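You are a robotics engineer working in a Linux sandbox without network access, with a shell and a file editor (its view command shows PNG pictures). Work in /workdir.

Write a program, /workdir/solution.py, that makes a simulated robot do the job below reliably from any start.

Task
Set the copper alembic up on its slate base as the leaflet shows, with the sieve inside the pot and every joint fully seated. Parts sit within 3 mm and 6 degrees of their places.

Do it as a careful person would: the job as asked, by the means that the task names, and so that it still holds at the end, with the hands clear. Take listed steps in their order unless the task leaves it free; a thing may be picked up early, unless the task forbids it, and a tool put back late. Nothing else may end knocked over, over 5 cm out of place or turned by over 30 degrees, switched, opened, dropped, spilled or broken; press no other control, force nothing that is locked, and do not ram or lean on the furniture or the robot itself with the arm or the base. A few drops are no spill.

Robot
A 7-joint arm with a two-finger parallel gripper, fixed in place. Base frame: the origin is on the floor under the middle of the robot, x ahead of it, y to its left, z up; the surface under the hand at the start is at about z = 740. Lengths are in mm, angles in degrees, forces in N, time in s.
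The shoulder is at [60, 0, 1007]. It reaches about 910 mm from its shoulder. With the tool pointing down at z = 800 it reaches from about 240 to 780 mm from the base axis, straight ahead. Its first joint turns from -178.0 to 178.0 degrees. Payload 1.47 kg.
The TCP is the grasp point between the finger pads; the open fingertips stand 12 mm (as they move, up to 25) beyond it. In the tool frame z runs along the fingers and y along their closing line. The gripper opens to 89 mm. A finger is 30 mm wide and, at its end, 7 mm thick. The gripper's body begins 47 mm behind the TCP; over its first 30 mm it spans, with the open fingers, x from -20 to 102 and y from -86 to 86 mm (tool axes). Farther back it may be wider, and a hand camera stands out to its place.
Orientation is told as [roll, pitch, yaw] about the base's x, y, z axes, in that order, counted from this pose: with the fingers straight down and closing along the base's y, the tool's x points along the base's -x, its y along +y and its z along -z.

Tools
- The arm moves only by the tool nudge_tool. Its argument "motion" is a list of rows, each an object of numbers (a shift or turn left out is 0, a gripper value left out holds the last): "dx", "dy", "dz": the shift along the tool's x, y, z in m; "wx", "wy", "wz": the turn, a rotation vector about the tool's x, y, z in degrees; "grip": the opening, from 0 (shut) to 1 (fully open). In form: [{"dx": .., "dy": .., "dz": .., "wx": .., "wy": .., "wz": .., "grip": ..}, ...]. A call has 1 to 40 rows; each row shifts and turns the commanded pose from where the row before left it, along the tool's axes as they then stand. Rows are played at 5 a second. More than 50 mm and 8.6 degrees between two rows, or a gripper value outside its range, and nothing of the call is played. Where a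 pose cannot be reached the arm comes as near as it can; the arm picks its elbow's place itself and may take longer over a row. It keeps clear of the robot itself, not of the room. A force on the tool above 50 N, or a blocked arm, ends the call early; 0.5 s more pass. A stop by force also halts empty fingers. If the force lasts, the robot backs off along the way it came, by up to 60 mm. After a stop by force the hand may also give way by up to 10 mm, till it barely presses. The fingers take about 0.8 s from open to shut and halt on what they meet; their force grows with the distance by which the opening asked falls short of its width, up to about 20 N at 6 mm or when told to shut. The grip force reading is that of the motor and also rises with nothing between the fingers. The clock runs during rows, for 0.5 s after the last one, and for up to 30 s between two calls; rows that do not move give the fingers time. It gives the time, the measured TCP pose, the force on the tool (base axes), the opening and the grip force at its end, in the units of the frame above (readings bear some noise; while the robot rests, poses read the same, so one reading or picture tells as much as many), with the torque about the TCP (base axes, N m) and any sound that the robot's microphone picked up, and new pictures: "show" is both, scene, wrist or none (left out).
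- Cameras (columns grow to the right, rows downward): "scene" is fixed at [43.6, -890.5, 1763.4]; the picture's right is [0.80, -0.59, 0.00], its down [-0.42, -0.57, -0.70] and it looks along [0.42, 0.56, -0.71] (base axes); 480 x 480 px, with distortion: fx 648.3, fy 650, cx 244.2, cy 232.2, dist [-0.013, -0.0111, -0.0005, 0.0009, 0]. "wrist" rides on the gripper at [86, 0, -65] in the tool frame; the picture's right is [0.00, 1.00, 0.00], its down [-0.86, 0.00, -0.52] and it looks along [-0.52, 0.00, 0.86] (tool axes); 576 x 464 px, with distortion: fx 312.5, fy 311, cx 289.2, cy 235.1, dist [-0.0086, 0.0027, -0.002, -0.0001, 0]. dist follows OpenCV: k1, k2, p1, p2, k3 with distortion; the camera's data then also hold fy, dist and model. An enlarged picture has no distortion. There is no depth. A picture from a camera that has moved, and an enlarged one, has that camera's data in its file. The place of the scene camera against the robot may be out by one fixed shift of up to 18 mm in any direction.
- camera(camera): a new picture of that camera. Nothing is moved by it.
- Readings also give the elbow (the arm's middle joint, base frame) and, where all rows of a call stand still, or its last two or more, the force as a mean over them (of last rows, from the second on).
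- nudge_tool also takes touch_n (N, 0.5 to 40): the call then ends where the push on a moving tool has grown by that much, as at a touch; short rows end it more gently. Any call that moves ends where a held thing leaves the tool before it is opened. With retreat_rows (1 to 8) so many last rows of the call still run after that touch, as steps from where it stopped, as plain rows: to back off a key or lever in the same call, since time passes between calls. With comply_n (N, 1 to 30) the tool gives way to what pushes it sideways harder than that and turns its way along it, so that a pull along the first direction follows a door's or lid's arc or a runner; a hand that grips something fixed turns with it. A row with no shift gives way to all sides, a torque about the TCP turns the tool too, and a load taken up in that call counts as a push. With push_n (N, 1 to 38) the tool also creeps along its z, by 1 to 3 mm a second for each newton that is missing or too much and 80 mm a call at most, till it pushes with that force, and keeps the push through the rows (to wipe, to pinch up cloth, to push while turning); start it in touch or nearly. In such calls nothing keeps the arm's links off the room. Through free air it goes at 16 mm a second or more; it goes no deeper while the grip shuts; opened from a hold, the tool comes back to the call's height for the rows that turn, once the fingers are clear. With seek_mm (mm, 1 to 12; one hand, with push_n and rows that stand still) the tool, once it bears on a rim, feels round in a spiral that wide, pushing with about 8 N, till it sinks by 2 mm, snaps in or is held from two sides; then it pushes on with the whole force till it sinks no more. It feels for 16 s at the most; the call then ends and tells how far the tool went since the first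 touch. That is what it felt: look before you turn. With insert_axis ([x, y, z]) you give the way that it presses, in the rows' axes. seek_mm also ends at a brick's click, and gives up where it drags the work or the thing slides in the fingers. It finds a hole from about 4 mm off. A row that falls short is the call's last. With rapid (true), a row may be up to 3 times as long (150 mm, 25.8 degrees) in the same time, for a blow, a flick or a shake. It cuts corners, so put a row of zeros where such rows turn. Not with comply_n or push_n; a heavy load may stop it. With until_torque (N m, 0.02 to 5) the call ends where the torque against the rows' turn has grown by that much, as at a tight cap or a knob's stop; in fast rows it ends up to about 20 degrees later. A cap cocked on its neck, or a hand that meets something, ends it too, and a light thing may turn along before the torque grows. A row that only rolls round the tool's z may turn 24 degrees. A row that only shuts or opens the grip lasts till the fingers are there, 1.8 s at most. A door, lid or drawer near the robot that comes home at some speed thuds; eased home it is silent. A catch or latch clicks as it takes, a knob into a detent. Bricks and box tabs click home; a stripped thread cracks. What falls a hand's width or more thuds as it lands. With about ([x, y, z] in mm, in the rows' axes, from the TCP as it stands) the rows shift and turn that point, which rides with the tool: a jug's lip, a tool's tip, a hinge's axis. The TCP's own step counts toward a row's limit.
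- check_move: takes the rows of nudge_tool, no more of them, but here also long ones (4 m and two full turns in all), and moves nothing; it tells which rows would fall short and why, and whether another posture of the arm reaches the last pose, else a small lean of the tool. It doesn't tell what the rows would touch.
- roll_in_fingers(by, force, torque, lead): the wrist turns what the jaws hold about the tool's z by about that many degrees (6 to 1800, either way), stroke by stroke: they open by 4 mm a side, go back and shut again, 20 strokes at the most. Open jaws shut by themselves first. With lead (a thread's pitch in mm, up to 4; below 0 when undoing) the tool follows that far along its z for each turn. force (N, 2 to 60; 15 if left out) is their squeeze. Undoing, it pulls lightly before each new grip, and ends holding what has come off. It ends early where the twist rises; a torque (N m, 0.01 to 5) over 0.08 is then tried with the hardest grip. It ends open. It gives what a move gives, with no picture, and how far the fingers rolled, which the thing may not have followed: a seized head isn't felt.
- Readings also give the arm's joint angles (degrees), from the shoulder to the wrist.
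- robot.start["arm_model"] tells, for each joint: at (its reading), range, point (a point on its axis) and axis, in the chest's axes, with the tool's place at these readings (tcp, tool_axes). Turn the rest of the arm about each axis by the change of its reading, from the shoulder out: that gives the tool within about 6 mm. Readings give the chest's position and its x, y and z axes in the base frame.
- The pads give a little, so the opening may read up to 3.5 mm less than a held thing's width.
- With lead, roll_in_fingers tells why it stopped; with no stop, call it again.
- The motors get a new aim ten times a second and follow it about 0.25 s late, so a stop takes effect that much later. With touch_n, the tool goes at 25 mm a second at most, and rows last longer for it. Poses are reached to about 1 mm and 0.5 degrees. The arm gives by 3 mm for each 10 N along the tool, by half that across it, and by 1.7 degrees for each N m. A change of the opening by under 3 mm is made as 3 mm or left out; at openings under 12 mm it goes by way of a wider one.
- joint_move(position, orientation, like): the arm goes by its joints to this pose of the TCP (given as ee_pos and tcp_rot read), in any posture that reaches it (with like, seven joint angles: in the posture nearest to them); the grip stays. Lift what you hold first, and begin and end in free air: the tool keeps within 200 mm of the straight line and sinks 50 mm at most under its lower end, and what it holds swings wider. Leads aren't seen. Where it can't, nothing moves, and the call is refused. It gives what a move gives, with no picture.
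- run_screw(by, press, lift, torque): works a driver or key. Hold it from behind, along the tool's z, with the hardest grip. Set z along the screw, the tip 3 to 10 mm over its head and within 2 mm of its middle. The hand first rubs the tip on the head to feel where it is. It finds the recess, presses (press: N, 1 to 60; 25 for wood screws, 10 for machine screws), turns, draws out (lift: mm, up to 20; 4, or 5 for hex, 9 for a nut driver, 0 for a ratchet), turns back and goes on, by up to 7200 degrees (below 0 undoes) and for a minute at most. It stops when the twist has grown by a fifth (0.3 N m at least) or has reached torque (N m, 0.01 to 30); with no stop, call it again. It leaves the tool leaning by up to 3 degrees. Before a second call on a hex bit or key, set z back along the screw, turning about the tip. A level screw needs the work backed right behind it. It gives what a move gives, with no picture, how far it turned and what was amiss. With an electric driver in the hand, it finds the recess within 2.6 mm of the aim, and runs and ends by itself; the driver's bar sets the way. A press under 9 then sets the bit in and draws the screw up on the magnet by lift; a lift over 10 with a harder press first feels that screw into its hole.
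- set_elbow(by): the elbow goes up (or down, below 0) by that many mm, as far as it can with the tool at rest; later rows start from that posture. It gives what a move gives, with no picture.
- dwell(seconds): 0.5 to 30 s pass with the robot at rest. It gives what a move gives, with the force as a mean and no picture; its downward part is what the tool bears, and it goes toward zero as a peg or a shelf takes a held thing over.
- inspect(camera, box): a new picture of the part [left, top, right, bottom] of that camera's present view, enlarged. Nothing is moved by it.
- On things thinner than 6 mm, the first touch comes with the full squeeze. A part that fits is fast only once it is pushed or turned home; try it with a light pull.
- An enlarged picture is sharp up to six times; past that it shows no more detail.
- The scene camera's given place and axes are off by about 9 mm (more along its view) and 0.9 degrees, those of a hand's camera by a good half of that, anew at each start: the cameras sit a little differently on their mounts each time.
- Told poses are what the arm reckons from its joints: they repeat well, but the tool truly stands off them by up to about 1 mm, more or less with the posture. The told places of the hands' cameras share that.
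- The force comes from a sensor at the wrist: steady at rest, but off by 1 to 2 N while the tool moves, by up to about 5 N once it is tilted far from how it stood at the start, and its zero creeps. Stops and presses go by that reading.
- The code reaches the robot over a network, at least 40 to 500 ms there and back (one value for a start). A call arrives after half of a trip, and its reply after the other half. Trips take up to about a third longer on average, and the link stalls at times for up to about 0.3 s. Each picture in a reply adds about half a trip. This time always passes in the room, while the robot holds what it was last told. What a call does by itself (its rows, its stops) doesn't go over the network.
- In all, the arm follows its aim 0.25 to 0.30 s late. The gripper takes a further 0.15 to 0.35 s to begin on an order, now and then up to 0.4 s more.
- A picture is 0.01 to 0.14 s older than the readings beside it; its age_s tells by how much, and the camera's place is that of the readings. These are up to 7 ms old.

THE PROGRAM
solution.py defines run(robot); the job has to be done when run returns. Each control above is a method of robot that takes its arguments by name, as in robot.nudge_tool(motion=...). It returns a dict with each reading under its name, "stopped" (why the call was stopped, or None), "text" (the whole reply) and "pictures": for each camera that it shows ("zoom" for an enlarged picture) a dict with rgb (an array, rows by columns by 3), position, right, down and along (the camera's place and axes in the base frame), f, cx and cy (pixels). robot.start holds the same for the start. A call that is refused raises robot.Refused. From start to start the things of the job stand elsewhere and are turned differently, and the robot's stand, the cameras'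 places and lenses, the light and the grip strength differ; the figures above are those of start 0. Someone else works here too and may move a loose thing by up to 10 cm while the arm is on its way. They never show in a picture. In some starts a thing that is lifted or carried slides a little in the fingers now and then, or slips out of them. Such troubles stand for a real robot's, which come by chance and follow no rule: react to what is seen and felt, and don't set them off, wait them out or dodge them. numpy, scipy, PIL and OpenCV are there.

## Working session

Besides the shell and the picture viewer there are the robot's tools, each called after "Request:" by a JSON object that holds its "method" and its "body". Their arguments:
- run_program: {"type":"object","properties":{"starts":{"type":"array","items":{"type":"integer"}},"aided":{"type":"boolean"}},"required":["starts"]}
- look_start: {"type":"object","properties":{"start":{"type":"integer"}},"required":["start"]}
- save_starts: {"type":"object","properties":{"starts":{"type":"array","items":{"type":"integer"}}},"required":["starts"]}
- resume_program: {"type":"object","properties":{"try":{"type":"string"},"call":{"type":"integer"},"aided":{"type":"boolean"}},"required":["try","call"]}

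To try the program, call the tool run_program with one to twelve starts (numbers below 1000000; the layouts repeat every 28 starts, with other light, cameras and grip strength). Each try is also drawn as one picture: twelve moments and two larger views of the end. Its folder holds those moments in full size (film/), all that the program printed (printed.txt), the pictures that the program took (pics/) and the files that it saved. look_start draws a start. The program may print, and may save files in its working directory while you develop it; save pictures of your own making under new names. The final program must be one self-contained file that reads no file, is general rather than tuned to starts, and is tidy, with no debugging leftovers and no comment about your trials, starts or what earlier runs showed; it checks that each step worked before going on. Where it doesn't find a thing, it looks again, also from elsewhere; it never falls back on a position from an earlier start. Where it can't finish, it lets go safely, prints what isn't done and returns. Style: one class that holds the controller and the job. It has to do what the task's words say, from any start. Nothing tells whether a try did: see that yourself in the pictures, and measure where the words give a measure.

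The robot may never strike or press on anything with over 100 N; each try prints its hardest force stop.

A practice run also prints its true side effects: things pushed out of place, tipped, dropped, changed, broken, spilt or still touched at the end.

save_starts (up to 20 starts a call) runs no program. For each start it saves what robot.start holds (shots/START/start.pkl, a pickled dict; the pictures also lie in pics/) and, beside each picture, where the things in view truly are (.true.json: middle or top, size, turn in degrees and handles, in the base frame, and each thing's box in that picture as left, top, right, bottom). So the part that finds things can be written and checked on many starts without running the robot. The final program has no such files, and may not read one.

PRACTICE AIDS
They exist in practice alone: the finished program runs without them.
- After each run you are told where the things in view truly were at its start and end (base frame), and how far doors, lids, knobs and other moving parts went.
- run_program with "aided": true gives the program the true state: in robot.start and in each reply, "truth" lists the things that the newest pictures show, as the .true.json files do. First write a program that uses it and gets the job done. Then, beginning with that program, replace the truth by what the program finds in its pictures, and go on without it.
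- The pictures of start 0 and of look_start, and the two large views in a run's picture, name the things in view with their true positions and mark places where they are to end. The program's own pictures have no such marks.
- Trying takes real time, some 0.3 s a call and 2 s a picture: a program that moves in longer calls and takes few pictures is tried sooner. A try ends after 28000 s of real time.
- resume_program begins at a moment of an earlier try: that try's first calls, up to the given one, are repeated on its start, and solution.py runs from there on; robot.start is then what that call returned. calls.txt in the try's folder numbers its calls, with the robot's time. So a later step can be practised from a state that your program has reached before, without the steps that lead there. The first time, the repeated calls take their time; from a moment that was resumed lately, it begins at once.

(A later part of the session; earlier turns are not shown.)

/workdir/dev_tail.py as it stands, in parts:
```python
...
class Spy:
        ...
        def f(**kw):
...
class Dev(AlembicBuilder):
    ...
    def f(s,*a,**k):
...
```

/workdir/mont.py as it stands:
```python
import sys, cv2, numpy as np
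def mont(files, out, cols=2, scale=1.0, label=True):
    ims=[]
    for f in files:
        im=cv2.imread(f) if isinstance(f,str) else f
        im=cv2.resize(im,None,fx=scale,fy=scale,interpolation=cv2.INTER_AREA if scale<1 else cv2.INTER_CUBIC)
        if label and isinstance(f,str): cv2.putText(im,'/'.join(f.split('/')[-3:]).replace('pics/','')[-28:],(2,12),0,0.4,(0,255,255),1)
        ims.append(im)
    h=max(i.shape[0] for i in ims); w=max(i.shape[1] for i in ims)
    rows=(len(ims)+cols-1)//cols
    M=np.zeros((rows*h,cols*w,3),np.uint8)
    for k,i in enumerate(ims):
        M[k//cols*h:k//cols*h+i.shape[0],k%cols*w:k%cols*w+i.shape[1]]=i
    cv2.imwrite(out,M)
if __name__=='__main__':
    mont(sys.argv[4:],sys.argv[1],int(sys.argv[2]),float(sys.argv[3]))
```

Request:
{"method": "run_program", "body": {"starts": [505,507,509,511,513,515,517,519,524,527], "aided": true}}

```text
start 505: the program ran to its end; ended at 7593 s after 2501 calls; force stops 0; side effects: al stove on the floor; picture: runs/035_start505/film.png
truly, at the start (base frame, mm): spirit burner middle [336.0, 598.0, 758.0], turned 142.0 degrees; glass receiver middle [541.0, 145.0, 760.0], turned -153.0 degrees; black stove middle [554.0, 463.0, 766.0], turned 22.0 degrees; brass stand middle [200.0, 557.0, 773.0], turned -135.0 degrees; copper pot middle [274.0, 384.0, 774.0], turned 129.0 degrees; plant sieve middle [383.0, 460.0, 756.0], turned -90.0 degrees; copper column middle [376.0, 285.0, 763.0], turned 75.0 degrees; onion dome middle [312.0, 506.0, 769.0], turned 57.0 degrees; cooling bucket middle [594.0, 67.0, 776.0], turned 121.0 degrees; cooling coil middle [699.0, 82.0, 763.0], turned 41.0 degrees; swan neck middle [746.0, 194.0, 803.0], turned -45.0 degrees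; dial thermometer middle [841.0, 224.0, 757.0], turned 14.0 degrees; slate alembic base middle [530.0, 332.0, 751.0], turned -45.0 degrees
truly, at the end (base frame, mm): spirit burner middle [485.0, 379.0, 772.0], turned 113.0 degrees; glass receiver middle [577.0, 286.0, 774.0], turned -138.0 degrees; brass stand middle [576.0, 286.0, 787.0], turned -9.0 degrees; copper pot middle [281.0, 555.0, 775.0], turned 1.0 degrees; plant sieve middle [436.0, 590.0, 756.0], turned 94.0 degrees; copper column middle [418.0, 608.0, 765.0], turned 56.0 degrees; onion dome middle [387.0, 640.0, 769.0], turned 46.0 degrees; cooling bucket middle [576.0, 287.0, 849.0], turned 141.0 degrees; cooling coil middle [576.0, 287.0, 853.0], turned -172.0 degrees; swan neck middle [439.0, 628.0, 749.0], turned -29.0 degrees; dial thermometer middle [275.0, 413.0, 757.0], turned 41.0 degrees; slate alembic base middle [530.0, 332.0, 751.0], turned -45.0 degrees
Not set up: stove, pot, sieve, column, dome, neck, thermometer

start 507: the program ran to its end; ended at 2083 s after 959 calls; force stops 0; side effects: none; picture: runs/035_start507/film.png
truly, at the start (base frame, mm): spirit burner middle [272.0, 349.0, 758.0], turned 162.0 degrees; glass receiver middle [534.0, 407.0, 760.0], turned 65.0 degrees; black stove middle [257.0, 625.0, 766.0], turned 88.0 degrees; brass stand middle [292.0, 774.0, 773.0], turned 142.0 degrees; copper pot middle [126.0, 518.0, 774.0], turned -56.0 degrees; plant sieve middle [401.0, 192.0, 756.0], turned -129.0 degrees; copper column middle [329.0, 500.0, 763.0], turned -135.0 degrees; onion dome middle [449.0, 544.0, 769.0], turned 137.0 degrees; cooling bucket middle [574.0, 74.0, 776.0], turned 136.0 degrees; cooling coil middle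 [492.0, 150.0, 763.0], turned 173.0 degrees; swan neck middle [640.0, 230.0, 803.0], turned -45.0 degrees; dial thermometer middle [496.0, 454.0, 757.0], turned -17.0 degrees; slate alembic base middle [424.0, 368.0, 751.0], turned -45.0 degrees; alembic leaflet middle [634.0, 566.0, 873.0], turned -45.0 degrees
truly, at the end (base frame, mm): spirit burner middle [378.0, 414.0, 772.0], turned 162.0 degrees; glass receiver middle [470.0, 322.0, 774.0], turned 66.0 degrees; black stove middle [378.0, 414.0, 780.0], turned 58.0 degrees; brass stand middle [471.0, 322.0, 787.0], turned -108.0 degrees; copper pot middle [378.0, 414.0, 833.0], turned -86.0 degrees; copper column middle [378.0, 413.0, 880.0], turned -150.0 degrees; onion dome middle [379.0, 413.0, 922.0], turned 137.0 degrees; cooling bucket middle [471.0, 321.0, 849.0], turned 166.0 degrees; cooling coil middle [470.0, 321.0, 853.0], turned -163.0 degrees; swan neck middle [425.0, 367.0, 941.0], turned -45.0 degrees; dial thermometer middle [379.0, 413.0, 982.0], turned -2.0 degrees; slate alembic base middle [424.0, 368.0, 751.0], turned -45.0 degrees; alembic leaflet middle [634.0, 566.0, 873.0], turned -45.0 degrees
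The alembic is set up.

start 509: the program ran to its end; ended at 3937 s after 1799 calls; force stops 0; side effects: al thermometer on the floor; picture: runs/035_start509/film.png
truly, at the start (base frame, mm): spirit burner middle [177.0, 535.0, 758.0], turned 23.0 degrees; glass receiver middle [536.0, 100.0, 760.0], turned -43.0 degrees; black stove middle [393.0, 283.0, 766.0], turned -52.0 degrees; brass stand middle [375.0, 479.0, 773.0], turned 176.0 degrees; copper pot middle [268.0, 425.0, 774.0], turned 122.0 degrees; plant sieve middle [511.0, 502.0, 756.0], turned -166.0 degrees; copper column middle [449.0, 553.0, 763.0], turned 64.0 degrees; onion dome middle [335.0, 614.0, 769.0], turned 5.0 degrees; cooling bucket middle [453.0, 205.0, 776.0], turned -137.0 degrees; cooling coil middle [593.0, 129.0, 763.0], turned -136.0 degrees; swan neck middle [746.0, 195.0, 803.0], turned -45.0 degrees; dial thermometer middle [607.0, 15.0, 757.0], turned -167.0 degrees; slate alembic base middle [530.0, 332.0, 751.0], turned -45.0 degrees; pink capped bottle middle [148.0, 607.0, 777.0], turned -45.0 degrees; blue capped bottle middle [103.0, 561.0, 777.0], turned -45.0 degrees; coffee bean jar middle [187.0, 682.0, 760.0], turned -45.0 degrees
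truly, at the end (base frame, mm): glass receiver middle [577.0, 287.0, 774.0], turned -22.0 degrees; black stove middle [484.0, 379.0, 780.0], turned -52.0 degrees; brass stand middle [577.0, 287.0, 787.0], turned -55.0 degrees; cooling bucket middle [577.0, 287.0, 849.0], turned -137.0 degrees; swan neck middle [531.0, 333.0, 941.0], turned -45.0 degrees; alembic leaflet middle [820.0, 486.0, 873.0], turned -62.0 degrees; slate alembic base middle [530.0, 332.0, 751.0], turned -45.0 degrees
Not set up: thermometer

start 511: the program ran to its end; ended at 3422 s after 1568 calls; force stops 0; side effects: al thermometer on the floor; picture: runs/035_start511/film.png
truly, at the start (base frame, mm): spirit burner middle [54.0, 527.0, 758.0], turned -30.0 degrees; glass receiver middle [391.0, 232.0, 760.0], turned 111.0 degrees; black stove middle [142.0, 484.0, 766.0], turned 138.0 degrees; brass stand middle [453.0, 512.0, 773.0], turned 15.0 degrees; copper pot middle [198.0, 712.0, 774.0], turned -13.0 degrees; plant sieve middle [254.0, 378.0, 756.0], turned -52.0 degrees; copper column middle [103.0, 594.0, 763.0], turned 99.0 degrees; onion dome middle [240.0, 580.0, 769.0], turned 67.0 degrees; cooling bucket middle [698.0, 419.0, 776.0], turned -64.0 degrees; cooling coil middle [588.0, 200.0, 800.0], turned -45.0 degrees; swan neck middle [605.0, 265.0, 803.0], turned -45.0 degrees; dial thermometer middle [411.0, 154.0, 757.0], turned 4.0 degrees; blue capped bottle middle [-38.0, 632.0, 777.0], turned -45.0 degrees; pink capped bottle middle [7.0, 677.0, 777.0], turned -45.0 degrees; orange capped bottle middle [-83.0, 677.0, 777.0], turned -45.0 degrees
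truly, at the end (base frame, mm): spirit burner middle [343.0, 448.0, 772.0], turned -60.0 degrees; glass receiver middle [435.0, 357.0, 774.0], turned 160.0 degrees; black stove middle [343.0, 450.0, 780.0], turned 122.0 degrees; brass stand middle [435.0, 357.0, 787.0], turned 0.0 degrees; copper pot middle [343.0, 449.0, 833.0], turned -43.0 degrees; copper column middle [343.0, 449.0, 880.0], turned 69.0 degrees; onion dome middle [343.0, 449.0, 922.0], turned 52.0 degrees; cooling bucket middle [435.0, 357.0, 849.0], turned -49.0 degrees; cooling coil middle [435.0, 357.0, 853.0], turned -28.0 degrees; swan neck middle [389.0, 403.0, 941.0], turned -45.0 degrees; white capped bottle middle [-127.0, 721.0, 777.0], turned -45.0 degrees; orange capped bottle middle [-83.0, 677.0, 777.0], turned -45.0 degrees; green capped bottle middle [-82.0, 766.0, 777.0], turned -45.0 degrees; black capped bottle middle [-38.0, 722.0, 777.0], turned -45.0 degrees; blue capped bottle middle [-38.0, 632.0, 777.0], turned -45.0 degrees; brass knob middle [-173.0, 767.0, 754.0], turned -45.0 degrees
Not set up: thermometer

start 513: the program ran to its end; ended at 3670 s after 1600 calls; force stops 0; side effects: al thermometer on the floor; picture: runs/035_start513/film.png
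truly, at the start (base frame, mm): spirit burner middle [13.0, 582.0, 758.0], turned -93.0 degrees; glass receiver middle [437.0, 125.0, 760.0], turned -80.0 degrees; black stove middle [239.0, 298.0, 766.0], turned 126.0 degrees; brass stand middle [111.0, 629.0, 773.0], turned -159.0 degrees; copper pot middle [139.0, 517.0, 774.0], turned -37.0 degrees; plant sieve middle [527.0, 99.0, 756.0], turned 49.0 degrees; copper column middle [371.0, 505.0, 763.0], turned -148.0 degrees; onion dome middle [327.0, 590.0, 769.0], turned -135.0 degrees; cooling bucket middle [328.0, 221.0, 776.0], turned -56.0 degrees; cooling coil middle [589.0, 318.0, 763.0], turned -156.0 degrees; swan neck middle [569.0, 230.0, 803.0], turned -45.0 degrees; dial thermometer middle [649.0, 232.0, 757.0], turned 168.0 degrees; blue capped bottle middle [-74.0, 597.0, 777.0], turned -45.0 degrees; orange capped bottle middle [-118.0, 641.0, 777.0], turned -45.0 degrees; pink capped bottle middle [-28.0, 642.0, 777.0], turned -45.0 degrees; black capped bottle middle [-73.0, 687.0, 777.0], turned -45.0 degrees
truly, at the end (base frame, mm): spirit burner middle [308.0, 414.0, 772.0], turned -123.0 degrees; glass receiver middle [400.0, 321.0, 774.0], turned -51.0 degrees; black stove middle [308.0, 414.0, 780.0], turned 128.0 degrees; brass stand middle [400.0, 321.0, 787.0], turned 13.0 degrees; copper pot middle [309.0, 414.0, 833.0], turned -74.0 degrees; copper column middle [309.0, 413.0, 880.0], turned 115.0 degrees; onion dome middle [309.0, 413.0, 922.0], turned -150.0 degrees; cooling bucket middle [400.0, 322.0, 849.0], turned -56.0 degrees; cooling coil middle [400.0, 321.0, 853.0], turned -3.0 degrees; swan neck middle [354.0, 367.0, 941.0], turned -45.0 degrees; dial thermometer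 middle [957.0, 41.0, 17.0], turned 12.0 degrees; slate alembic base middle [353.0, 368.0, 751.0], turned -45.0 degrees
Not set up: thermometer

start 515: the program ran to its end; ended at 2514 s after 1177 calls; force stops 0; side effects: none; picture: runs/035_start515/film.png
truly, at the start (base frame, mm): spirit burner middle [318.0, 410.0, 758.0], turned 77.0 degrees; glass receiver middle [635.0, 275.0, 760.0], turned 43.0 degrees; black stove middle [346.0, 227.0, 766.0], turned -136.0 degrees; brass stand middle [203.0, 452.0, 773.0], turned -90.0 degrees; copper pot middle [272.0, 329.0, 774.0], turned -43.0 degrees; plant sieve middle [674.0, -60.0, 756.0], turned -74.0 degrees; copper column middle [561.0, 332.0, 763.0], turned 9.0 degrees; onion dome middle [473.0, 415.0, 769.0], turned 102.0 degrees; cooling bucket middle [788.0, 104.0, 776.0], turned 64.0 degrees; cooling coil middle [565.0, -85.0, 763.0], turned 17.0 degrees; swan neck middle [711.0, 88.0, 803.0], turned -45.0 degrees; dial thermometer middle [516.0, 8.0, 757.0], turned -38.0 degrees; slate alembic base middle [495.0, 226.0, 751.0], turned -45.0 degrees
truly, at the end (base frame, mm): spirit burner middle [449.0, 272.0, 772.0], turned 55.0 degrees; glass receiver middle [541.0, 180.0, 774.0], turned 37.0 degrees; black stove middle [450.0, 273.0, 780.0], turned -135.0 degrees; brass stand middle [541.0, 180.0, 787.0], turned -97.0 degrees; copper pot middle [449.0, 273.0, 833.0], turned -57.0 degrees; copper column middle [449.0, 273.0, 880.0], turned 9.0 degrees; onion dome middle [449.0, 273.0, 922.0], turned 81.0 degrees; cooling bucket middle [541.0, 181.0, 849.0], turned 79.0 degrees; cooling coil middle [541.0, 181.0, 853.0], turned -150.0 degrees; swan neck middle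 [848.0, 227.0, 749.0], turned -38.0 degrees; dial thermometer middle [516.0, 8.0, 757.0], turned -38.0 degrees; alembic leaflet middle [715.0, 452.0, 873.0], turned -38.0 degrees; slate alembic base middle [495.0, 226.0, 751.0], turned -45.0 degrees
Not set up: neck, thermometer

start 517: the program ran to its end; ended at 2550 s after 1165 calls; force stops 0; side effects: al coil on the floor; picture: runs/035_start517/film.png
truly, at the start (base frame, mm): spirit burner middle [267.0, 580.0, 758.0], turned 105.0 degrees; glass receiver middle [506.0, 96.0, 760.0], turned -105.0 degrees; black stove middle [247.0, 346.0, 766.0], turned -22.0 degrees; brass stand middle [190.0, 550.0, 773.0], turned 118.0 degrees; copper pot middle [159.0, 403.0, 774.0], turned 131.0 degrees; plant sieve middle [591.0, 348.0, 756.0], turned 62.0 degrees; copper column middle [200.0, 735.0, 763.0], turned 96.0 degrees; onion dome middle [386.0, 632.0, 769.0], turned -174.0 degrees; cooling bucket middle [683.0, 302.0, 776.0], turned -148.0 degrees; cooling coil middle [503.0, 212.0, 763.0], turned -18.0 degrees; swan neck middle [640.0, 230.0, 803.0], turned -45.0 degrees; dial thermometer middle [415.0, 187.0, 757.0], turned 136.0 degrees; slate alembic base middle [424.0, 368.0, 751.0], turned -45.0 degrees
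truly, at the end (base frame, mm): spirit burner middle [378.0, 414.0, 772.0], turned 89.0 degrees; glass receiver middle [470.0, 322.0, 774.0], turned -59.0 degrees; black stove middle [379.0, 414.0, 780.0], turned -20.0 degrees; brass stand middle [470.0, 322.0, 787.0], turned 73.0 degrees; copper pot middle [379.0, 415.0, 833.0], turned 100.0 degrees; plant sieve middle [379.0, 415.0, 868.0], turned 61.0 degrees; copper column middle [200.0, 735.0, 763.0], turned 96.0 degrees; onion dome middle [386.0, 632.0, 769.0], turned -174.0 degrees; cooling bucket middle [470.0, 322.0, 849.0], turned -133.0 degrees; cooling coil middle [335.0, -281.0, 23.0], turned 88.0 degrees; swan neck middle [640.0, 230.0, 803.0], turned -45.0 degrees; dial thermometer middle [415.0, 187.0, 757.0], turned 136.0 degrees; alembic leaflet middle [686.0, 532.0, 873.0], turned -45.0 degrees; slate alembic base middle [424.0, 368.0, 751.0], turned -45.0 degrees
Not set up: coil, column, dome, neck, thermometer

start 519: the program ran to its end; ended at 1779 s after 768 calls; force stops 0; side effects: none; picture: runs/035_start519/film.png
truly, at the start (base frame, mm): spirit burner middle [43.0, 505.0, 758.0], turned -46.0 degrees; glass receiver middle [693.0, 350.0, 760.0], turned -51.0 degrees; black stove middle [140.0, 441.0, 766.0], turned -129.0 degrees; brass stand middle [159.0, 764.0, 773.0], turned 99.0 degrees; copper pot middle [160.0, 581.0, 774.0], turned -111.0 degrees; plant sieve middle [428.0, 159.0, 756.0], turned 37.0 degrees; copper column middle [224.0, 505.0, 763.0], turned 119.0 degrees; onion dome middle [318.0, 615.0, 769.0], turned -61.0 degrees; cooling bucket middle [503.0, 102.0, 776.0], turned 144.0 degrees; cooling coil middle [290.0, 326.0,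 763.0], turned -127.0 degrees; swan neck middle [605.0, 265.0, 803.0], turned -45.0 degrees; dial thermometer middle [525.0, 442.0, 757.0], turned -5.0 degrees; slate alembic base middle [389.0, 403.0, 751.0], turned -45.0 degrees
truly, at the end (base frame, mm): spirit burner middle [343.0, 450.0, 772.0], turned -81.0 degrees; glass receiver middle [435.0, 357.0, 774.0], turned -37.0 degrees; black stove middle [343.0, 450.0, 780.0], turned -159.0 degrees; brass stand middle [435.0, 357.0, 787.0], turned 85.0 degrees; copper pot middle [343.0, 449.0, 833.0], turned -141.0 degrees; copper column middle [343.0, 449.0, 880.0], turned 104.0 degrees; onion dome middle [344.0, 450.0, 922.0], turned -76.0 degrees; cooling bucket middle [435.0, 357.0, 849.0], turned 173.0 degrees; cooling coil middle [435.0, 358.0, 853.0], turned 164.0 degrees; swan neck middle [389.0, 403.0, 941.0], turned -45.0 degrees; dial thermometer middle [343.0, 450.0, 982.0], turned 10.0 degrees; slate alembic base middle [389.0, 403.0, 751.0], turned -45.0 degrees; alembic leaflet middle [568.0, 626.0, 873.0], turned -45.0 degrees
The alembic is set up.

start 524: the program ran to its end; ended at 2137 s after 1019 calls; force stops 0; side effects: none; picture: runs/035_start524/film.png
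truly, at the start (base frame, mm): spirit burner middle [270.0, 545.0, 758.0], turned -26.0 degrees; glass receiver middle [530.0, 214.0, 760.0], turned 24.0 degrees; black stove middle [412.0, 350.0, 766.0], turned -85.0 degrees; brass stand middle [388.0, 521.0, 773.0], turned 53.0 degrees; copper pot middle [312.0, 440.0, 774.0], turned -27.0 degrees; plant sieve middle [565.0, 590.0, 756.0], turned 129.0 degrees; copper column middle [344.0, 602.0, 763.0], turned 23.0 degrees; onion dome middle [218.0, 494.0, 769.0], turned 28.0 degrees; cooling bucket middle [721.0, 81.0, 776.0], turned 138.0 degrees; cooling coil middle [609.0, 141.0, 763.0], turned -48.0 degrees; swan neck middle [817.0, 195.0, 803.0], turned -45.0 degrees; dial thermometer middle [740.0, 369.0, 757.0], turned 38.0 degrees; orange capped bottle middle [129.0, 606.0, 777.0], turned -45.0 degrees; blue capped bottle middle [174.0, 561.0, 777.0], turned -45.0 degrees; white capped bottle middle [85.0, 651.0, 777.0], turned -45.0 degrees; black capped bottle middle [175.0, 651.0, 777.0], turned -45.0 degrees
truly, at the end (base frame, mm): spirit burner middle [556.0, 379.0, 772.0], turned -56.0 degrees; glass receiver middle [648.0, 287.0, 774.0], turned 24.0 degrees; black stove middle [555.0, 378.0, 780.0], turned -101.0 degrees; brass stand middle [648.0, 287.0, 787.0], turned 23.0 degrees; copper pot middle [556.0, 378.0, 833.0], turned -57.0 degrees; copper column middle [555.0, 378.0, 880.0], turned -9.0 degrees; onion dome middle [555.0, 378.0, 922.0], turned -52.0 degrees; cooling bucket middle [647.0, 287.0, 849.0], turned 154.0 degrees; cooling coil middle [647.0, 287.0, 853.0], turned -168.0 degrees; swan neck middle [601.0, 333.0, 941.0], turned -44.0 degrees; dial thermometer middle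 [555.0, 377.0, 982.0], turned -44.0 degrees; slate alembic base middle [601.0, 332.0, 751.0], turned -45.0 degrees; alembic leaflet middle [827.0, 543.0, 873.0], turned -46.0 degrees
The alembic is set up.

start 527: the program ran to its end; ended at 2427 s after 945 calls; force stops 0; side effects: none; picture: runs/035_start527/film.png
truly, at the start (base frame, mm): spirit burner middle [250.0, 392.0, 758.0], turned 76.0 degrees; glass receiver middle [674.0, -172.0, 760.0], turned 130.0 degrees; black stove middle [307.0, 195.0, 766.0], turned 109.0 degrees; brass stand middle [423.0, 556.0, 773.0], turned -97.0 degrees; copper pot middle [376.0, 291.0, 774.0], turned 87.0 degrees; plant sieve middle [531.0, 33.0, 756.0], turned -136.0 degrees; copper column middle [549.0, 437.0, 763.0], turned 138.0 degrees; onion dome middle [597.0, 306.0, 769.0], turned -61.0 degrees; cooling bucket middle [448.0, 75.0, 776.0], turned 123.0 degrees; cooling coil middle [618.0, -74.0, 763.0], turned 74.0 degrees; swan neck middle [781.0, 18.0, 803.0], turned -45.0 degrees; dial thermometer middle [694.0, 196.0, 757.0], turned -140.0 degrees; pink capped bottle middle [184.0, 430.0, 777.0], turned -45.0 degrees; coffee bean jar middle [223.0, 506.0, 760.0], turned -45.0 degrees; black capped bottle middle [139.0, 474.0, 777.0], turned -45.0 degrees; blue capped bottle middle [139.0, 385.0, 777.0], turned -45.0 degrees
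truly, at the end (base frame, mm): spirit burner middle [519.0, 202.0, 772.0], turned 45.0 degrees; glass receiver middle [612.0, 109.0, 774.0], turned 53.0 degrees; black stove middle [520.0, 202.0, 780.0], turned 94.0 degrees; brass stand middle [612.0, 110.0, 787.0], turned -91.0 degrees; copper pot middle [520.0, 202.0, 833.0], turned 72.0 degrees; copper column middle [520.0, 202.0, 880.0], turned 123.0 degrees; onion dome middle [520.0, 202.0, 922.0], turned -62.0 degrees; cooling bucket middle [612.0, 110.0, 849.0], turned 125.0 degrees; cooling coil middle [612.0, 109.0, 853.0], turned 179.0 degrees; swan neck middle [566.0, 156.0, 941.0], turned -45.0 degrees; dial thermometer middle [520.0, 201.0, 982.0], turned -141.0 degrees; slate alembic base middle [566.0, 156.0, 751.0], turned -45.0 degrees; alembic leaflet middle [858.0, 286.0, 873.0], turned -50.0 degrees
The alembic is set up.
```

```bash
cd /workdir && cp core.py solution.py && for d in runs/035_*; do echo "== $d drops: $(grep -h '^DROP' $d/dbg.txt | awk '{printf "%s(z%s) ",$2,$6}') natural: $(grep -c 'left the tool' $d/dbg.txt) crash: $(grep -c CRASH $d/dbg.txt)"; done; for p in 505:stove 509:thermometer 511:thermometer 513:thermometer 517:coil; do s=${p%:*}; n=${p#*:}; echo "=== $s $n"; grep -nE "DROP $n|moved $n|SOUND|STOP|(take|put|found|doubt|set_aside|install) $n" runs/035_start$s/dbg.txt | awk -v n="$n" '/DROP/{f=1} f' | cut -c1-150 | head -16; done
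```

```text
== runs/035_start505 drops: stand(z908) pot(z882) bucket(z900) column(z886) neck(z920) thermometer(z877)  natural: 0 crash: 0
== runs/035_start507 drops: stand(z942) bucket(z890) neck(z904)  natural: 1 crash: 0
== runs/035_start509 drops: stand(z920) stove(z892) pot(z897) coil(z899) dome(z923) neck(z974) thermometer(z865)  natural: 0 crash: 0
== runs/035_start511 drops: receiver(z887) stove(z859) sieve(z899) neck(z969) thermometer(z881)  natural: 0 crash: 0
== runs/035_start513 drops: stand(z883) stove(z884) coil(z849) column(z872) neck(z929)  natural: 0 crash: 0
== runs/035_start515 drops: burner(z874) stand(z907) sieve(z920) neck(z936)  natural: 1 crash: 0
== runs/035_start517 drops: stand(z899) stove(z894) sieve(z857) coil(z867)  natural: 0 crash: 0
== runs/035_start519 drops: coil(z869) neck(z969)  natural: 0 crash: 0
== runs/035_start524 drops: thermometer(z888) dome(z903)  natural: 0 crash: 0
== runs/035_start527 drops: receiver(z903) stand(z880) bucket(z908) sieve(z889) dome(z899)  natural: 0 crash: 0
=== 505 stove
=== 509 thermometer
604:DROP thermometer side 4 z 865 view 298
605:  < take thermometer False w0.0
623:< install thermometer None w88.8
626:> install thermometer call 1190 t 2671
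636:< install thermometer None w88.8
639:> install thermometer call 1251 t 2783
645:      doubt thermometer -> m0.00 c0.47 lean65 err [171.8, 40.5, 735.0] tilt 65.4/180
656:< install thermometer None w88.8
659:> install thermometer call 1322 t 2933
669:< install thermometer None w88.8
672:> install thermometer call 1381 t 3048
687:< install thermometer None w88.8
690:> install thermometer call 1450 t 3190
696:      doubt thermometer -> m0.00 c0.46 lean58 err [175.4, 45.0, 733.4] tilt 58.1/180
705:        doubt thermometer -> m0.22 c0.50 lean91 err [240.0, 635.2, 740.6] tilt 91.0/180
707:        doubt thermometer -> m0.00 c0.49 lean91 err [240.8, 633.8, 741.6] tilt 91.2/180
=== 511 thermometer
430:DROP thermometer side 31 z 881 view 220
431:  < take thermometer False w0.0
442:        doubt thermometer -> m0.00 c0.51 lean62 err [265.7, -120.6, 738.3] tilt 62.4/180
450:< install thermometer None w88.8
453:> install thermometer call 953 t 2049
463:< install thermometer None w88.8
466:> install thermometer call 1014 t 2163
475:< install thermometer None w88.8
478:> install thermometer call 1074 t 2276
483:      doubt thermometer -> m0.00 c0.49 lean58 err [260.6, -116.8, 733.2] tilt 57.7/180
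494:        doubt thermometer -> m0.00 c0.48 lean114 err [272.4, 474.6, 745.0] tilt 113.7/180
498:        doubt thermometer -> m0.00 c0.47 lean114 err [274.0, 473.5, 745.0] tilt 113.6/180
501:< install thermometer None w88.8
504:> install thermometer call 1165 t 2506
508:      doubt thermometer -> m0.00 c0.46 lean57 err [252.3, -104.3, 733.0] tilt 56.7/180
519:< install thermometer None w88.8
=== 513 thermometer
=== 517 coil
237:DROP coil side 9 z 867 view 128
238:  < take coil False w0.0
254:< install coil None w88.8
276:> install coil call 603 t 1278
289:< install coil None w88.8
292:> install coil call 665 t 1386
306:< install coil None w88.8
309:> install coil call 728 t 1527
322:< install coil None w88.8
325:> install coil call 790 t 1665
339:< install coil None w88.8
342:> install coil call 854 t 1817
352:< install coil None w88.8
355:> install coil call 913 t 1948
360:      doubt coil -> m0.00 c0.60 lean0 err [127.9, 602.4, 830.0] tilt 0.0/90
370:< install coil None w88.8
```

```bash
cd /workdir && echo 505; grep -nE "stove|^DROP|SOUND|STOP" runs/035_start505/dbg.txt | cut -c1-160 | head -24; echo 513; grep -nE "thermometer|^DROP|SOUND|STOP|moved" runs/035_start513/dbg.txt | cut -c1-160 | head -24
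```

```text
505
20:   found stove e1 lean0/0 at [554.7, 463.9, 766.0] 
84:> install stove call 169 t 357
86:  < plan stove w59 lean0 set0 r49 c0 q[43.0, 53.0, -0.0, 66.0, -0.0, 60.0, -77.0] w88.8
87:  > take stove call 172 t 368
88:       fit stove [49] u0.55 d [-0.4, -0.3, 0.0] [0.0, 0.0, 0.0] err [0.2, 0.6, 0.0] tilt 0.0/0
89:       fit stove [50] u0.69 d [-0.1, 0.0, 0.5] [-0.2, -0.2, 0.0] err [0.1, 0.6, 0.5] tilt 0.3/0
90:       fit stove [51] u0.66 d [0.3, -0.3, 0.3] [-0.2, -0.3, 0.0] err [0.5, 0.3, 0.3] tilt 0.3/0
92:  < take stove True w58.0
93:  > put stove call 189 t 399
99:         fit stove [56] u0.62 d [1.0, 0.4, 0.0] [0.0, 0.0, 0.0] err [0.5, 0.5, 0.0] tilt 0.0/0
100:  < put stove True w88.8
101:< install stove None w88.8
112:DROP stand side 32 z 908 view 62
117:         home stove [62, 63] u0.58 d [-0.2, 0.3, 0.8] err [0.3, 0.8, 0.8] tilt 0.0/0
189:DROP pot side 12 z 882 view 97
194:         home stove [97, 98] u0.60 d [-0.3, 0.2, 0.8] err [0.2, 0.8, 0.8] tilt 0.1/0
219:         fit stove [113] u0.51 d [0.0, -0.0, 0.0] [0.0, 0.0, 0.0] err [0.5, 0.5, 0.0] tilt 0.0/0
235:DROP bucket side 37 z 900 view 121
317:DROP column side 20 z 886 view 162
383:DROP neck side 40 z 920 view 195
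442:DROP thermometer side 15 z 877 view 224
459:   NOTE moved stove call 926 [485.0, 379.0, 780.0] -> [376.0, 449.0, 770.0] tilt 90
466:   NOTE moved stove call 927 [376.0, 449.0, 770.0] -> [187.0, 462.0, 770.0] tilt 90
467:   NOTE moved stove call 928 [187.0, 462.0, 770.0] -> [-93.0, 430.0, 87.0] tilt 42
513
27:   found thermometer e1 lean0/0 at [648.4, 232.7, 757.0] 
62:   NOTE moved burner call 130 [13.0, 582.0, 758.0] -> [-25.0, 553.0, 758.0] tilt 0
63:   NOTE moved burner call 131 [-25.0, 553.0, 758.0] -> [-34.0, 546.0, 758.0] tilt 0
113:   NOTE moved pot call 223 [139.0, 517.0, 774.0] -> [140.0, 506.0, 774.0] tilt 0
114:DROP stand side 48 z 883 view 58
139:DROP stove side 35 z 884 view 73
274:DROP coil side 17 z 849 view 138
321:DROP column side 45 z 872 view 161
385:   NOTE moved thermometer call 761 [649.0, 232.0, 757.0] -> [955.0, 38.0, 22.0] tilt 164
386:   NOTE moved thermometer call 762 [955.0, 38.0, 22.0] -> [957.0, 41.0, 17.0] tilt 180
387:DROP neck side 64 z 929 view 194
396:         fit thermometer [198, 199, 200, 201] u0.02 d [-2.0, -1.6, 0.0] [0.0, 0.0, -0.0] err [-310.7, 190.2, 740.0] tilt 0.0/180
397:        NOTE review gone ['thermometer'] view 201
434:> install thermometer call 879 t 2059
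444:   NOTE refused joint_move 925 it found no way there; nothing moved now [95.6, 32.7, 21.2, 76.6, -29.1, 92.6, 139.5] like [112.2, 30.7, -2.5, 77.9, -18.5, 8
451:        doubt thermometer -> m0.00 c0.53 lean102 err [-401.0, 448.3, 743.0] tilt 102.3/180
455:        doubt thermometer -> m0.00 c0.53 lean102 err [-400.9, 448.5, 743.0] tilt 102.3/180
458:< install thermometer None w88.8
461:> install thermometer call 968 t 2250
466:      doubt thermometer -> m0.00 c0.44 lean94 err [-258.3, 2.2, 741.7] tilt 94.0/180
473:< install thermometer None w88.8
476:> install thermometer call 1035 t 2397
485:        doubt thermometer -> m0.00 c0.51 lean116 err [-528.8, 604.8, 745.3] tilt 116.4/180
488:< install thermometer None w88.8
```

```bash
cd /workdir && awk '/^DROP neck/{f=1} f' runs/035_start515/dbg.txt | grep -vE "joint_move|hemmed|check_towers|home " | cut -c1-150 | head -40
```

```text
DROP neck side 68 z 936 view 161
  < take neck False w0.0
  > recover neck call 636 t 1256
   short 637 time: 1257.2 / ee_pos: [755.1, 69.2, 942.7] / tcp_rot: [0.0, -0.1, -44.9] / force: [0.1, -0.2, -0.6] / torque: [0.05, 0.0, -0.01] / grip_
      touch: False off goal [-1.6, 0.2, -73.4] F [0.1, -0.2, -0.6] call 637
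    > look_again  call 654 t 1305
      > settle_doubt  call 667 t 1328
        doubt neck -> m0.48 c0.86 lean98 err [-1.2, 0.9, 3.1] tilt 97.8/97
       found neck e1 lean98/97 at [833.8, 166.9, 752.1] 
    < look_again  None w88.8
< install neck None w88.8
> install neck call 673 t 1341
  < plan neck None w88.8
  > set_aside neck call 676 t 1350
    < plan neck None w88.8
    < plan neck w10 lean31 set72 r10 c110 q[18.0, 58.0, -8.0, 71.0, -21.0, 26.0, -100.0] w88.8
    > take neck call 676 t 1350
         fit neck [172] u0.40 d [1.0, -1.7, 0.0] [0.0, 0.0, 2.4] err [-0.2, -0.8, 3.1] tilt 97.8/97
         fit neck [173] u0.47 d [-1.5, 1.4, -0.8] [1.6, 0.1, -1.7] err [-1.7, 0.6, 2.4] tilt 98.2/97
         fit neck [174] u0.58 d [-1.9, 1.1, -0.1] [1.0, -0.6, -2.2] err [-2.1, 0.3, 3.0] tilt 98.6/97
   NOTE moved neck call 688 [835.0, 166.0, 749.0] -> [837.0, 169.0, 749.0] tilt 97
   NOTE moved neck call 690 [837.0, 169.0, 749.0] -> [843.0, 179.0, 749.0] tilt 97
    < take neck False w24.1
    > recover neck call 692 t 1382
      > look_again  call 710 t 1434
        > settle_doubt  call 722 t 1455
          doubt neck -> m0.53 c0.87 lean98 err [-1.5, 0.3, 3.6] tilt 97.9/97
         found neck e2 lean98/97 at [841.5, 179.3, 752.6] 
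      < look_again  None w88.8
  < set_aside neck True w88.8
< install neck None w88.8
> install neck call 730 t 1471
  < plan neck None w88.8
  > set_aside neck call 733 t 1481
    < plan neck None w88.8
    < plan neck w10 lean31 set72 r10 c119 q[18.0, 60.0, -8.0, 68.0, -18.0, 25.0, -108.0] w88.8
    > take neck call 733 t 1481
         fit neck [186] u0.30 d [-0.9, -0.0, 0.0] [-0.0, 0.0, 2.5] err [-2.4, 0.3, 3.6] tilt 97.9/97
         fit neck [187] u0.46 d [0.1, -0.7, -0.9] [1.7, 0.3, -1.7] err [-2.3, -0.5, 2.6] tilt 98.2/97
         fit neck [188] u0.56 d [-0.0, -1.1, -0.3] [0.9, 0.2, -2.5] err [-2.4, -0.9, 3.2] tilt 98.1/97
```

```bash
cd /workdir && sed -n 436,468p runs/035_start505/dbg.txt | cut -c1-210; sed -n 915,928p runs/035_start505/calls.txt
```

```text
  < plan thermometer w34 lean24 set24 r36 c10 q[16.0, 72.0, -0.0, 41.0, -0.0, 43.0, 1.0] w88.8
  > take thermometer call 872 t 2022
       fit thermometer [220] u0.42 d [-0.3, -0.3, 0.0] [0.0, 0.0, 0.0] err [0.4, 0.4, 0.0] tilt 0.0/0
       fit thermometer [221] u0.43 d [-0.0, -0.4, 0.5] [-0.0, -0.2, 0.0] err [0.3, 0.0, 0.5] tilt 0.2/0
       fit thermometer [222] u0.55 d [-0.0, 0.1, 0.5] [-0.3, 0.3, -0.0] err [0.3, 0.5, 0.5] tilt 0.4/0
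      grip bias [0.3, -0.7, -0.5] [0.1, -0.1, 0.1] w34.0 True
DROP thermometer side 15 z 877 view 224
  < take thermometer False w0.0
  > recover thermometer call 891 t 2055
    > check_towers  call 894 t 2063
   joint_move 896 like [29.1, 23.2, 0.6, 62.9, 4.8, 94.1, 87.9] got [29.0, 23.2, 0.8, 63.0, 4.6, 94.1, 88.0] from [40.7, 23.9, -16.6, 62.7, 11.6, 94.6, 84.3] z 1110
   joint_move 900 like [41.3, 26.9, -0.6, 57.3, -4.7, 96.5, -81.9] got [40.0, 26.9, 1.3, 57.1, -5.4, 96.7, -81.6] from [25.4, 28.4, 25.5, 57.1, -16.7, 97.7, -76.0] z 1110
         home neck [224, 225] u0.34 d [0.8, 1.1, -0.0] err [-3.0, -2.6, 0.1] tilt 0.0/2
   joint_move 904 like [29.1, 23.2, 0.6, 62.9, 4.8, 94.1, 87.9] got [29.4, 23.1, 0.2, 63.0, 4.9, 94.0, 87.8] from [45.6, 24.7, -24.3, 62.6, 14.9, 95.3, 82.6] z 1110
   joint_move 908 like [41.3, 26.9, -0.6, 57.3, -4.7, 96.5, -81.9] got [40.1, 27.0, 1.0, 57.0, -5.2, 96.8, -81.6] from [25.9, 28.7, 24.9, 56.5, -16.4, 98.2, -76.1] z 1110
         home neck [226, 227] u0.57 d [3.9, 4.7, 0.0] err [0.2, 1.1, 0.1] tilt 1.6/2
      < is_home neck False w88.8
   joint_move 912 like [23.2, 22.6, 0.6, 78.4, 4.9, 79.3, 86.3] got [23.2, 22.8, 0.6, 78.0, 4.8, 79.5, 86.5] from [43.3, 24.3, -26.2, 78.4, 15.7, 80.4, 79.9] z 1022
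   joint_move 916 like [34.9, 25.2, -0.6, 74.5, -4.8, 81.0, -81.4] got [34.1, 25.4, 0.5, 74.2, -5.4, 81.3, -80.9] from [16.5, 27.3, 25.4, 73.8, -16.6, 82.8, -74.6] z 1022
         home coil [228, 229] u0.34 d [-0.5, 0.7, -0.0] err [-0.2, 0.9, -0.0] tilt 0.0/0
    < check_towers  None w88.8
    > look_again  call 918 t 2134
   NOTE moved neck call 925 [537.0, 338.0, 941.0] -> [542.0, 346.0, 935.0] tilt 8
   NOTE moved stove call 926 [485.0, 379.0, 780.0] -> [376.0, 449.0, 770.0] tilt 90
   NOTE moved pot call 926 [486.0, 379.0, 833.0] -> [443.0, 529.0, 776.0] tilt 114
   NOTE moved sieve call 926 [485.0, 379.0, 868.0] -> [440.0, 588.0, 756.0] tilt 105
   NOTE moved column call 926 [486.0, 379.0, 880.0] -> [419.0, 608.0, 765.0] tilt 82
   NOTE moved dome call 926 [487.0, 379.0, 922.0] -> [387.0, 640.0, 769.0] tilt 89
   NOTE moved neck call 926 [542.0, 346.0, 935.0] -> [439.0, 628.0, 749.0] tilt 97
   NOTE moved leaflet call 926 [707.0, 607.0, 873.0] -> [711.0, 611.0, 873.0] tilt 0
   NOTE moved stove call 927 [376.0, 449.0, 770.0] -> [187.0, 462.0, 770.0] tilt 90
   NOTE moved stove call 928 [187.0, 462.0, 770.0] -> [-93.0, 430.0, 87.0] tilt 42
   NOTE moved stove call 929 [-93.0, 430.0, 87.0] -> [-158.0, 549.0, 44.0] tilt 146
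915 2130.8 s nudge_tool
916 2132.4 s joint_move
917 2134.0 s nudge_tool
918 2134.3 s inspect
919 2140.4 s nudge_tool
920 2142.1 s nudge_tool
921 2142.3 s inspect
922 2144.6 s nudge_tool
923 2146.2 s nudge_tool
924 2146.4 s inspect
925 2148.7 s nudge_tool
926 2153.5 s nudge_tool
927 2155.1 s nudge_tool
928 2156.9 s nudge_tool
```

```bash
cd /workdir && sed -n 383,435p runs/035_start505/dbg.txt | grep -vE "joint_move|check_towers|look_again|settle_doubt|hemmed" | cut -c1-170; python3 mont.py tmp/m.png 3 0.6 $(python3 -c "
import glob
F=sorted(glob.glob('runs/035_start505/pics/*_zoom.png'),key=lambda f:int(f.split('/')[-1].split('_')[0]))
print(*[F[i] for i in (216,217,218,224,226,227)])")
```

```text
DROP neck side 40 z 920 view 195
  < take neck False w0.0
  > recover neck call 762 t 1745
         home dome [195, 196] u0.54 d [0.2, 0.0, 0.0] err [0.3, 0.4, 0.3] tilt 0.0/0
         home coil [197, 198] u0.47 d [-0.3, 0.3, -0.0] err [0.0, 1.1, -0.0] tilt 0.0/0
        doubt neck -> m0.52 c0.89 lean71 err [-0.5, 0.9, 1.1] tilt 71.1/71
       found neck e1 lean71/71 at [677.5, 196.9, 773.1] 
< install neck None w88.4
> install neck call 799 t 1850
  < plan neck w10 lean61 set23 r8 c102 q[-45.0, 63.0, 48.0, 120.0, -42.0, -24.0, -129.0] w88.4
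  > take neck call 802 t 1866
       fit neck [206] u0.54 d [-0.1, -0.6, 0.0] [-0.0, 0.0, 0.3] err [-0.6, 0.2, 1.1] tilt 71.1/71
       fit neck [207] u0.60 d [0.2, 0.0, -0.6] [0.1, 0.0, -0.3] err [-0.4, 0.3, 0.5] tilt 71.1/71
       fit neck [208] u0.57 d [0.3, -0.2, -0.4] [-0.2, 0.0, -0.1] err [-0.3, 0.0, 0.7] tilt 71.0/71
      grip bias [0.1, -0.2, -0.1] [0.1, -0.0, -0.2] w10.0 True
  < take neck True w10.0
  > put neck call 819 t 1907
      slid [1.8, -6.9, 0.1] [15.0, -0.8, 1.9] view 210 true [0.3, -0.6, 0.7] err [-2.5, -3.1, -3.3] tilt 57.9/61
         fit dome [211] u0.68 d [0.2, -0.4, 0.0] [0.0, 0.0, 0.0] err [0.3, -0.0, 0.3] tilt 0.0/0
         fit coil [212] u0.56 d [-0.3, -0.1, 0.0] [0.0, 0.0, 0.0] err [0.0, 0.6, 0.0] tilt 0.0/0
        slid [-0.9, -3.1, 0.2] [5.6, -2.7, -0.6] view 213 true [-0.7, -3.8, 1.3] err [-3.3, -3.8, 1.4] tilt 5.8/3
          touch: False off goal [0.1, -0.2, 16.6] F [0.7, 1.2, 0.1] call 840
          touch: False off goal [0.4, 0.8, 15.8] F [0.6, 1.0, 0.4] call 841
          touch: False off goal [-0.1, -0.3, 15.7] F [0.8, 1.1, 0.6] call 842
          touch: False off goal [0.1, 0.0, 14.9] F [0.5, 1.8, 0.7] call 843
          touch: False off goal [0.0, -0.2, 14.8] F [0.7, 1.6, 1.4] call 844
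        gap 8.8 drift [0.5, 0.1] call 844
    < insert  False w10.0
      slid [0.6, 0.0, -1.2] [-0.0, -0.0, 0.0] view 214 true [-3.1, -5.7, 2.4] err [-3.9, -2.0, 4.7] tilt 0.1/5
         fit dome [215] u0.61 d [-0.2, -0.1, 0.0] [0.0, 0.0, 0.0] err [0.1, 0.8, 0.3] tilt 0.0/0
         fit coil [216] u0.57 d [0.2, -0.4, 0.0] [0.0, 0.0, 0.0] err [0.3, 0.2, 0.0] tilt 0.0/0
        slid [-2.8, -2.0, 2.5] [4.5, -4.9, 0.3] view 217 true [-3.1, -4.7, 2.4] err [-4.6, -4.2, 0.7] tilt 6.9/4
          touch: False off goal [0.5, 0.0, 6.5] F [0.7, 1.1, 0.6] call 863
        gap 0.5 drift [0.5, 0.0] call 863
         fit neck [218] u0.30 d [2.3, 1.5, -0.0] [0.0, 0.0, 0.8] err [-3.8, -3.7, 0.1] tilt 0.0/2
  < put neck True w88.8
< install neck None w88.8
> install thermometer call 869 t 2012
```

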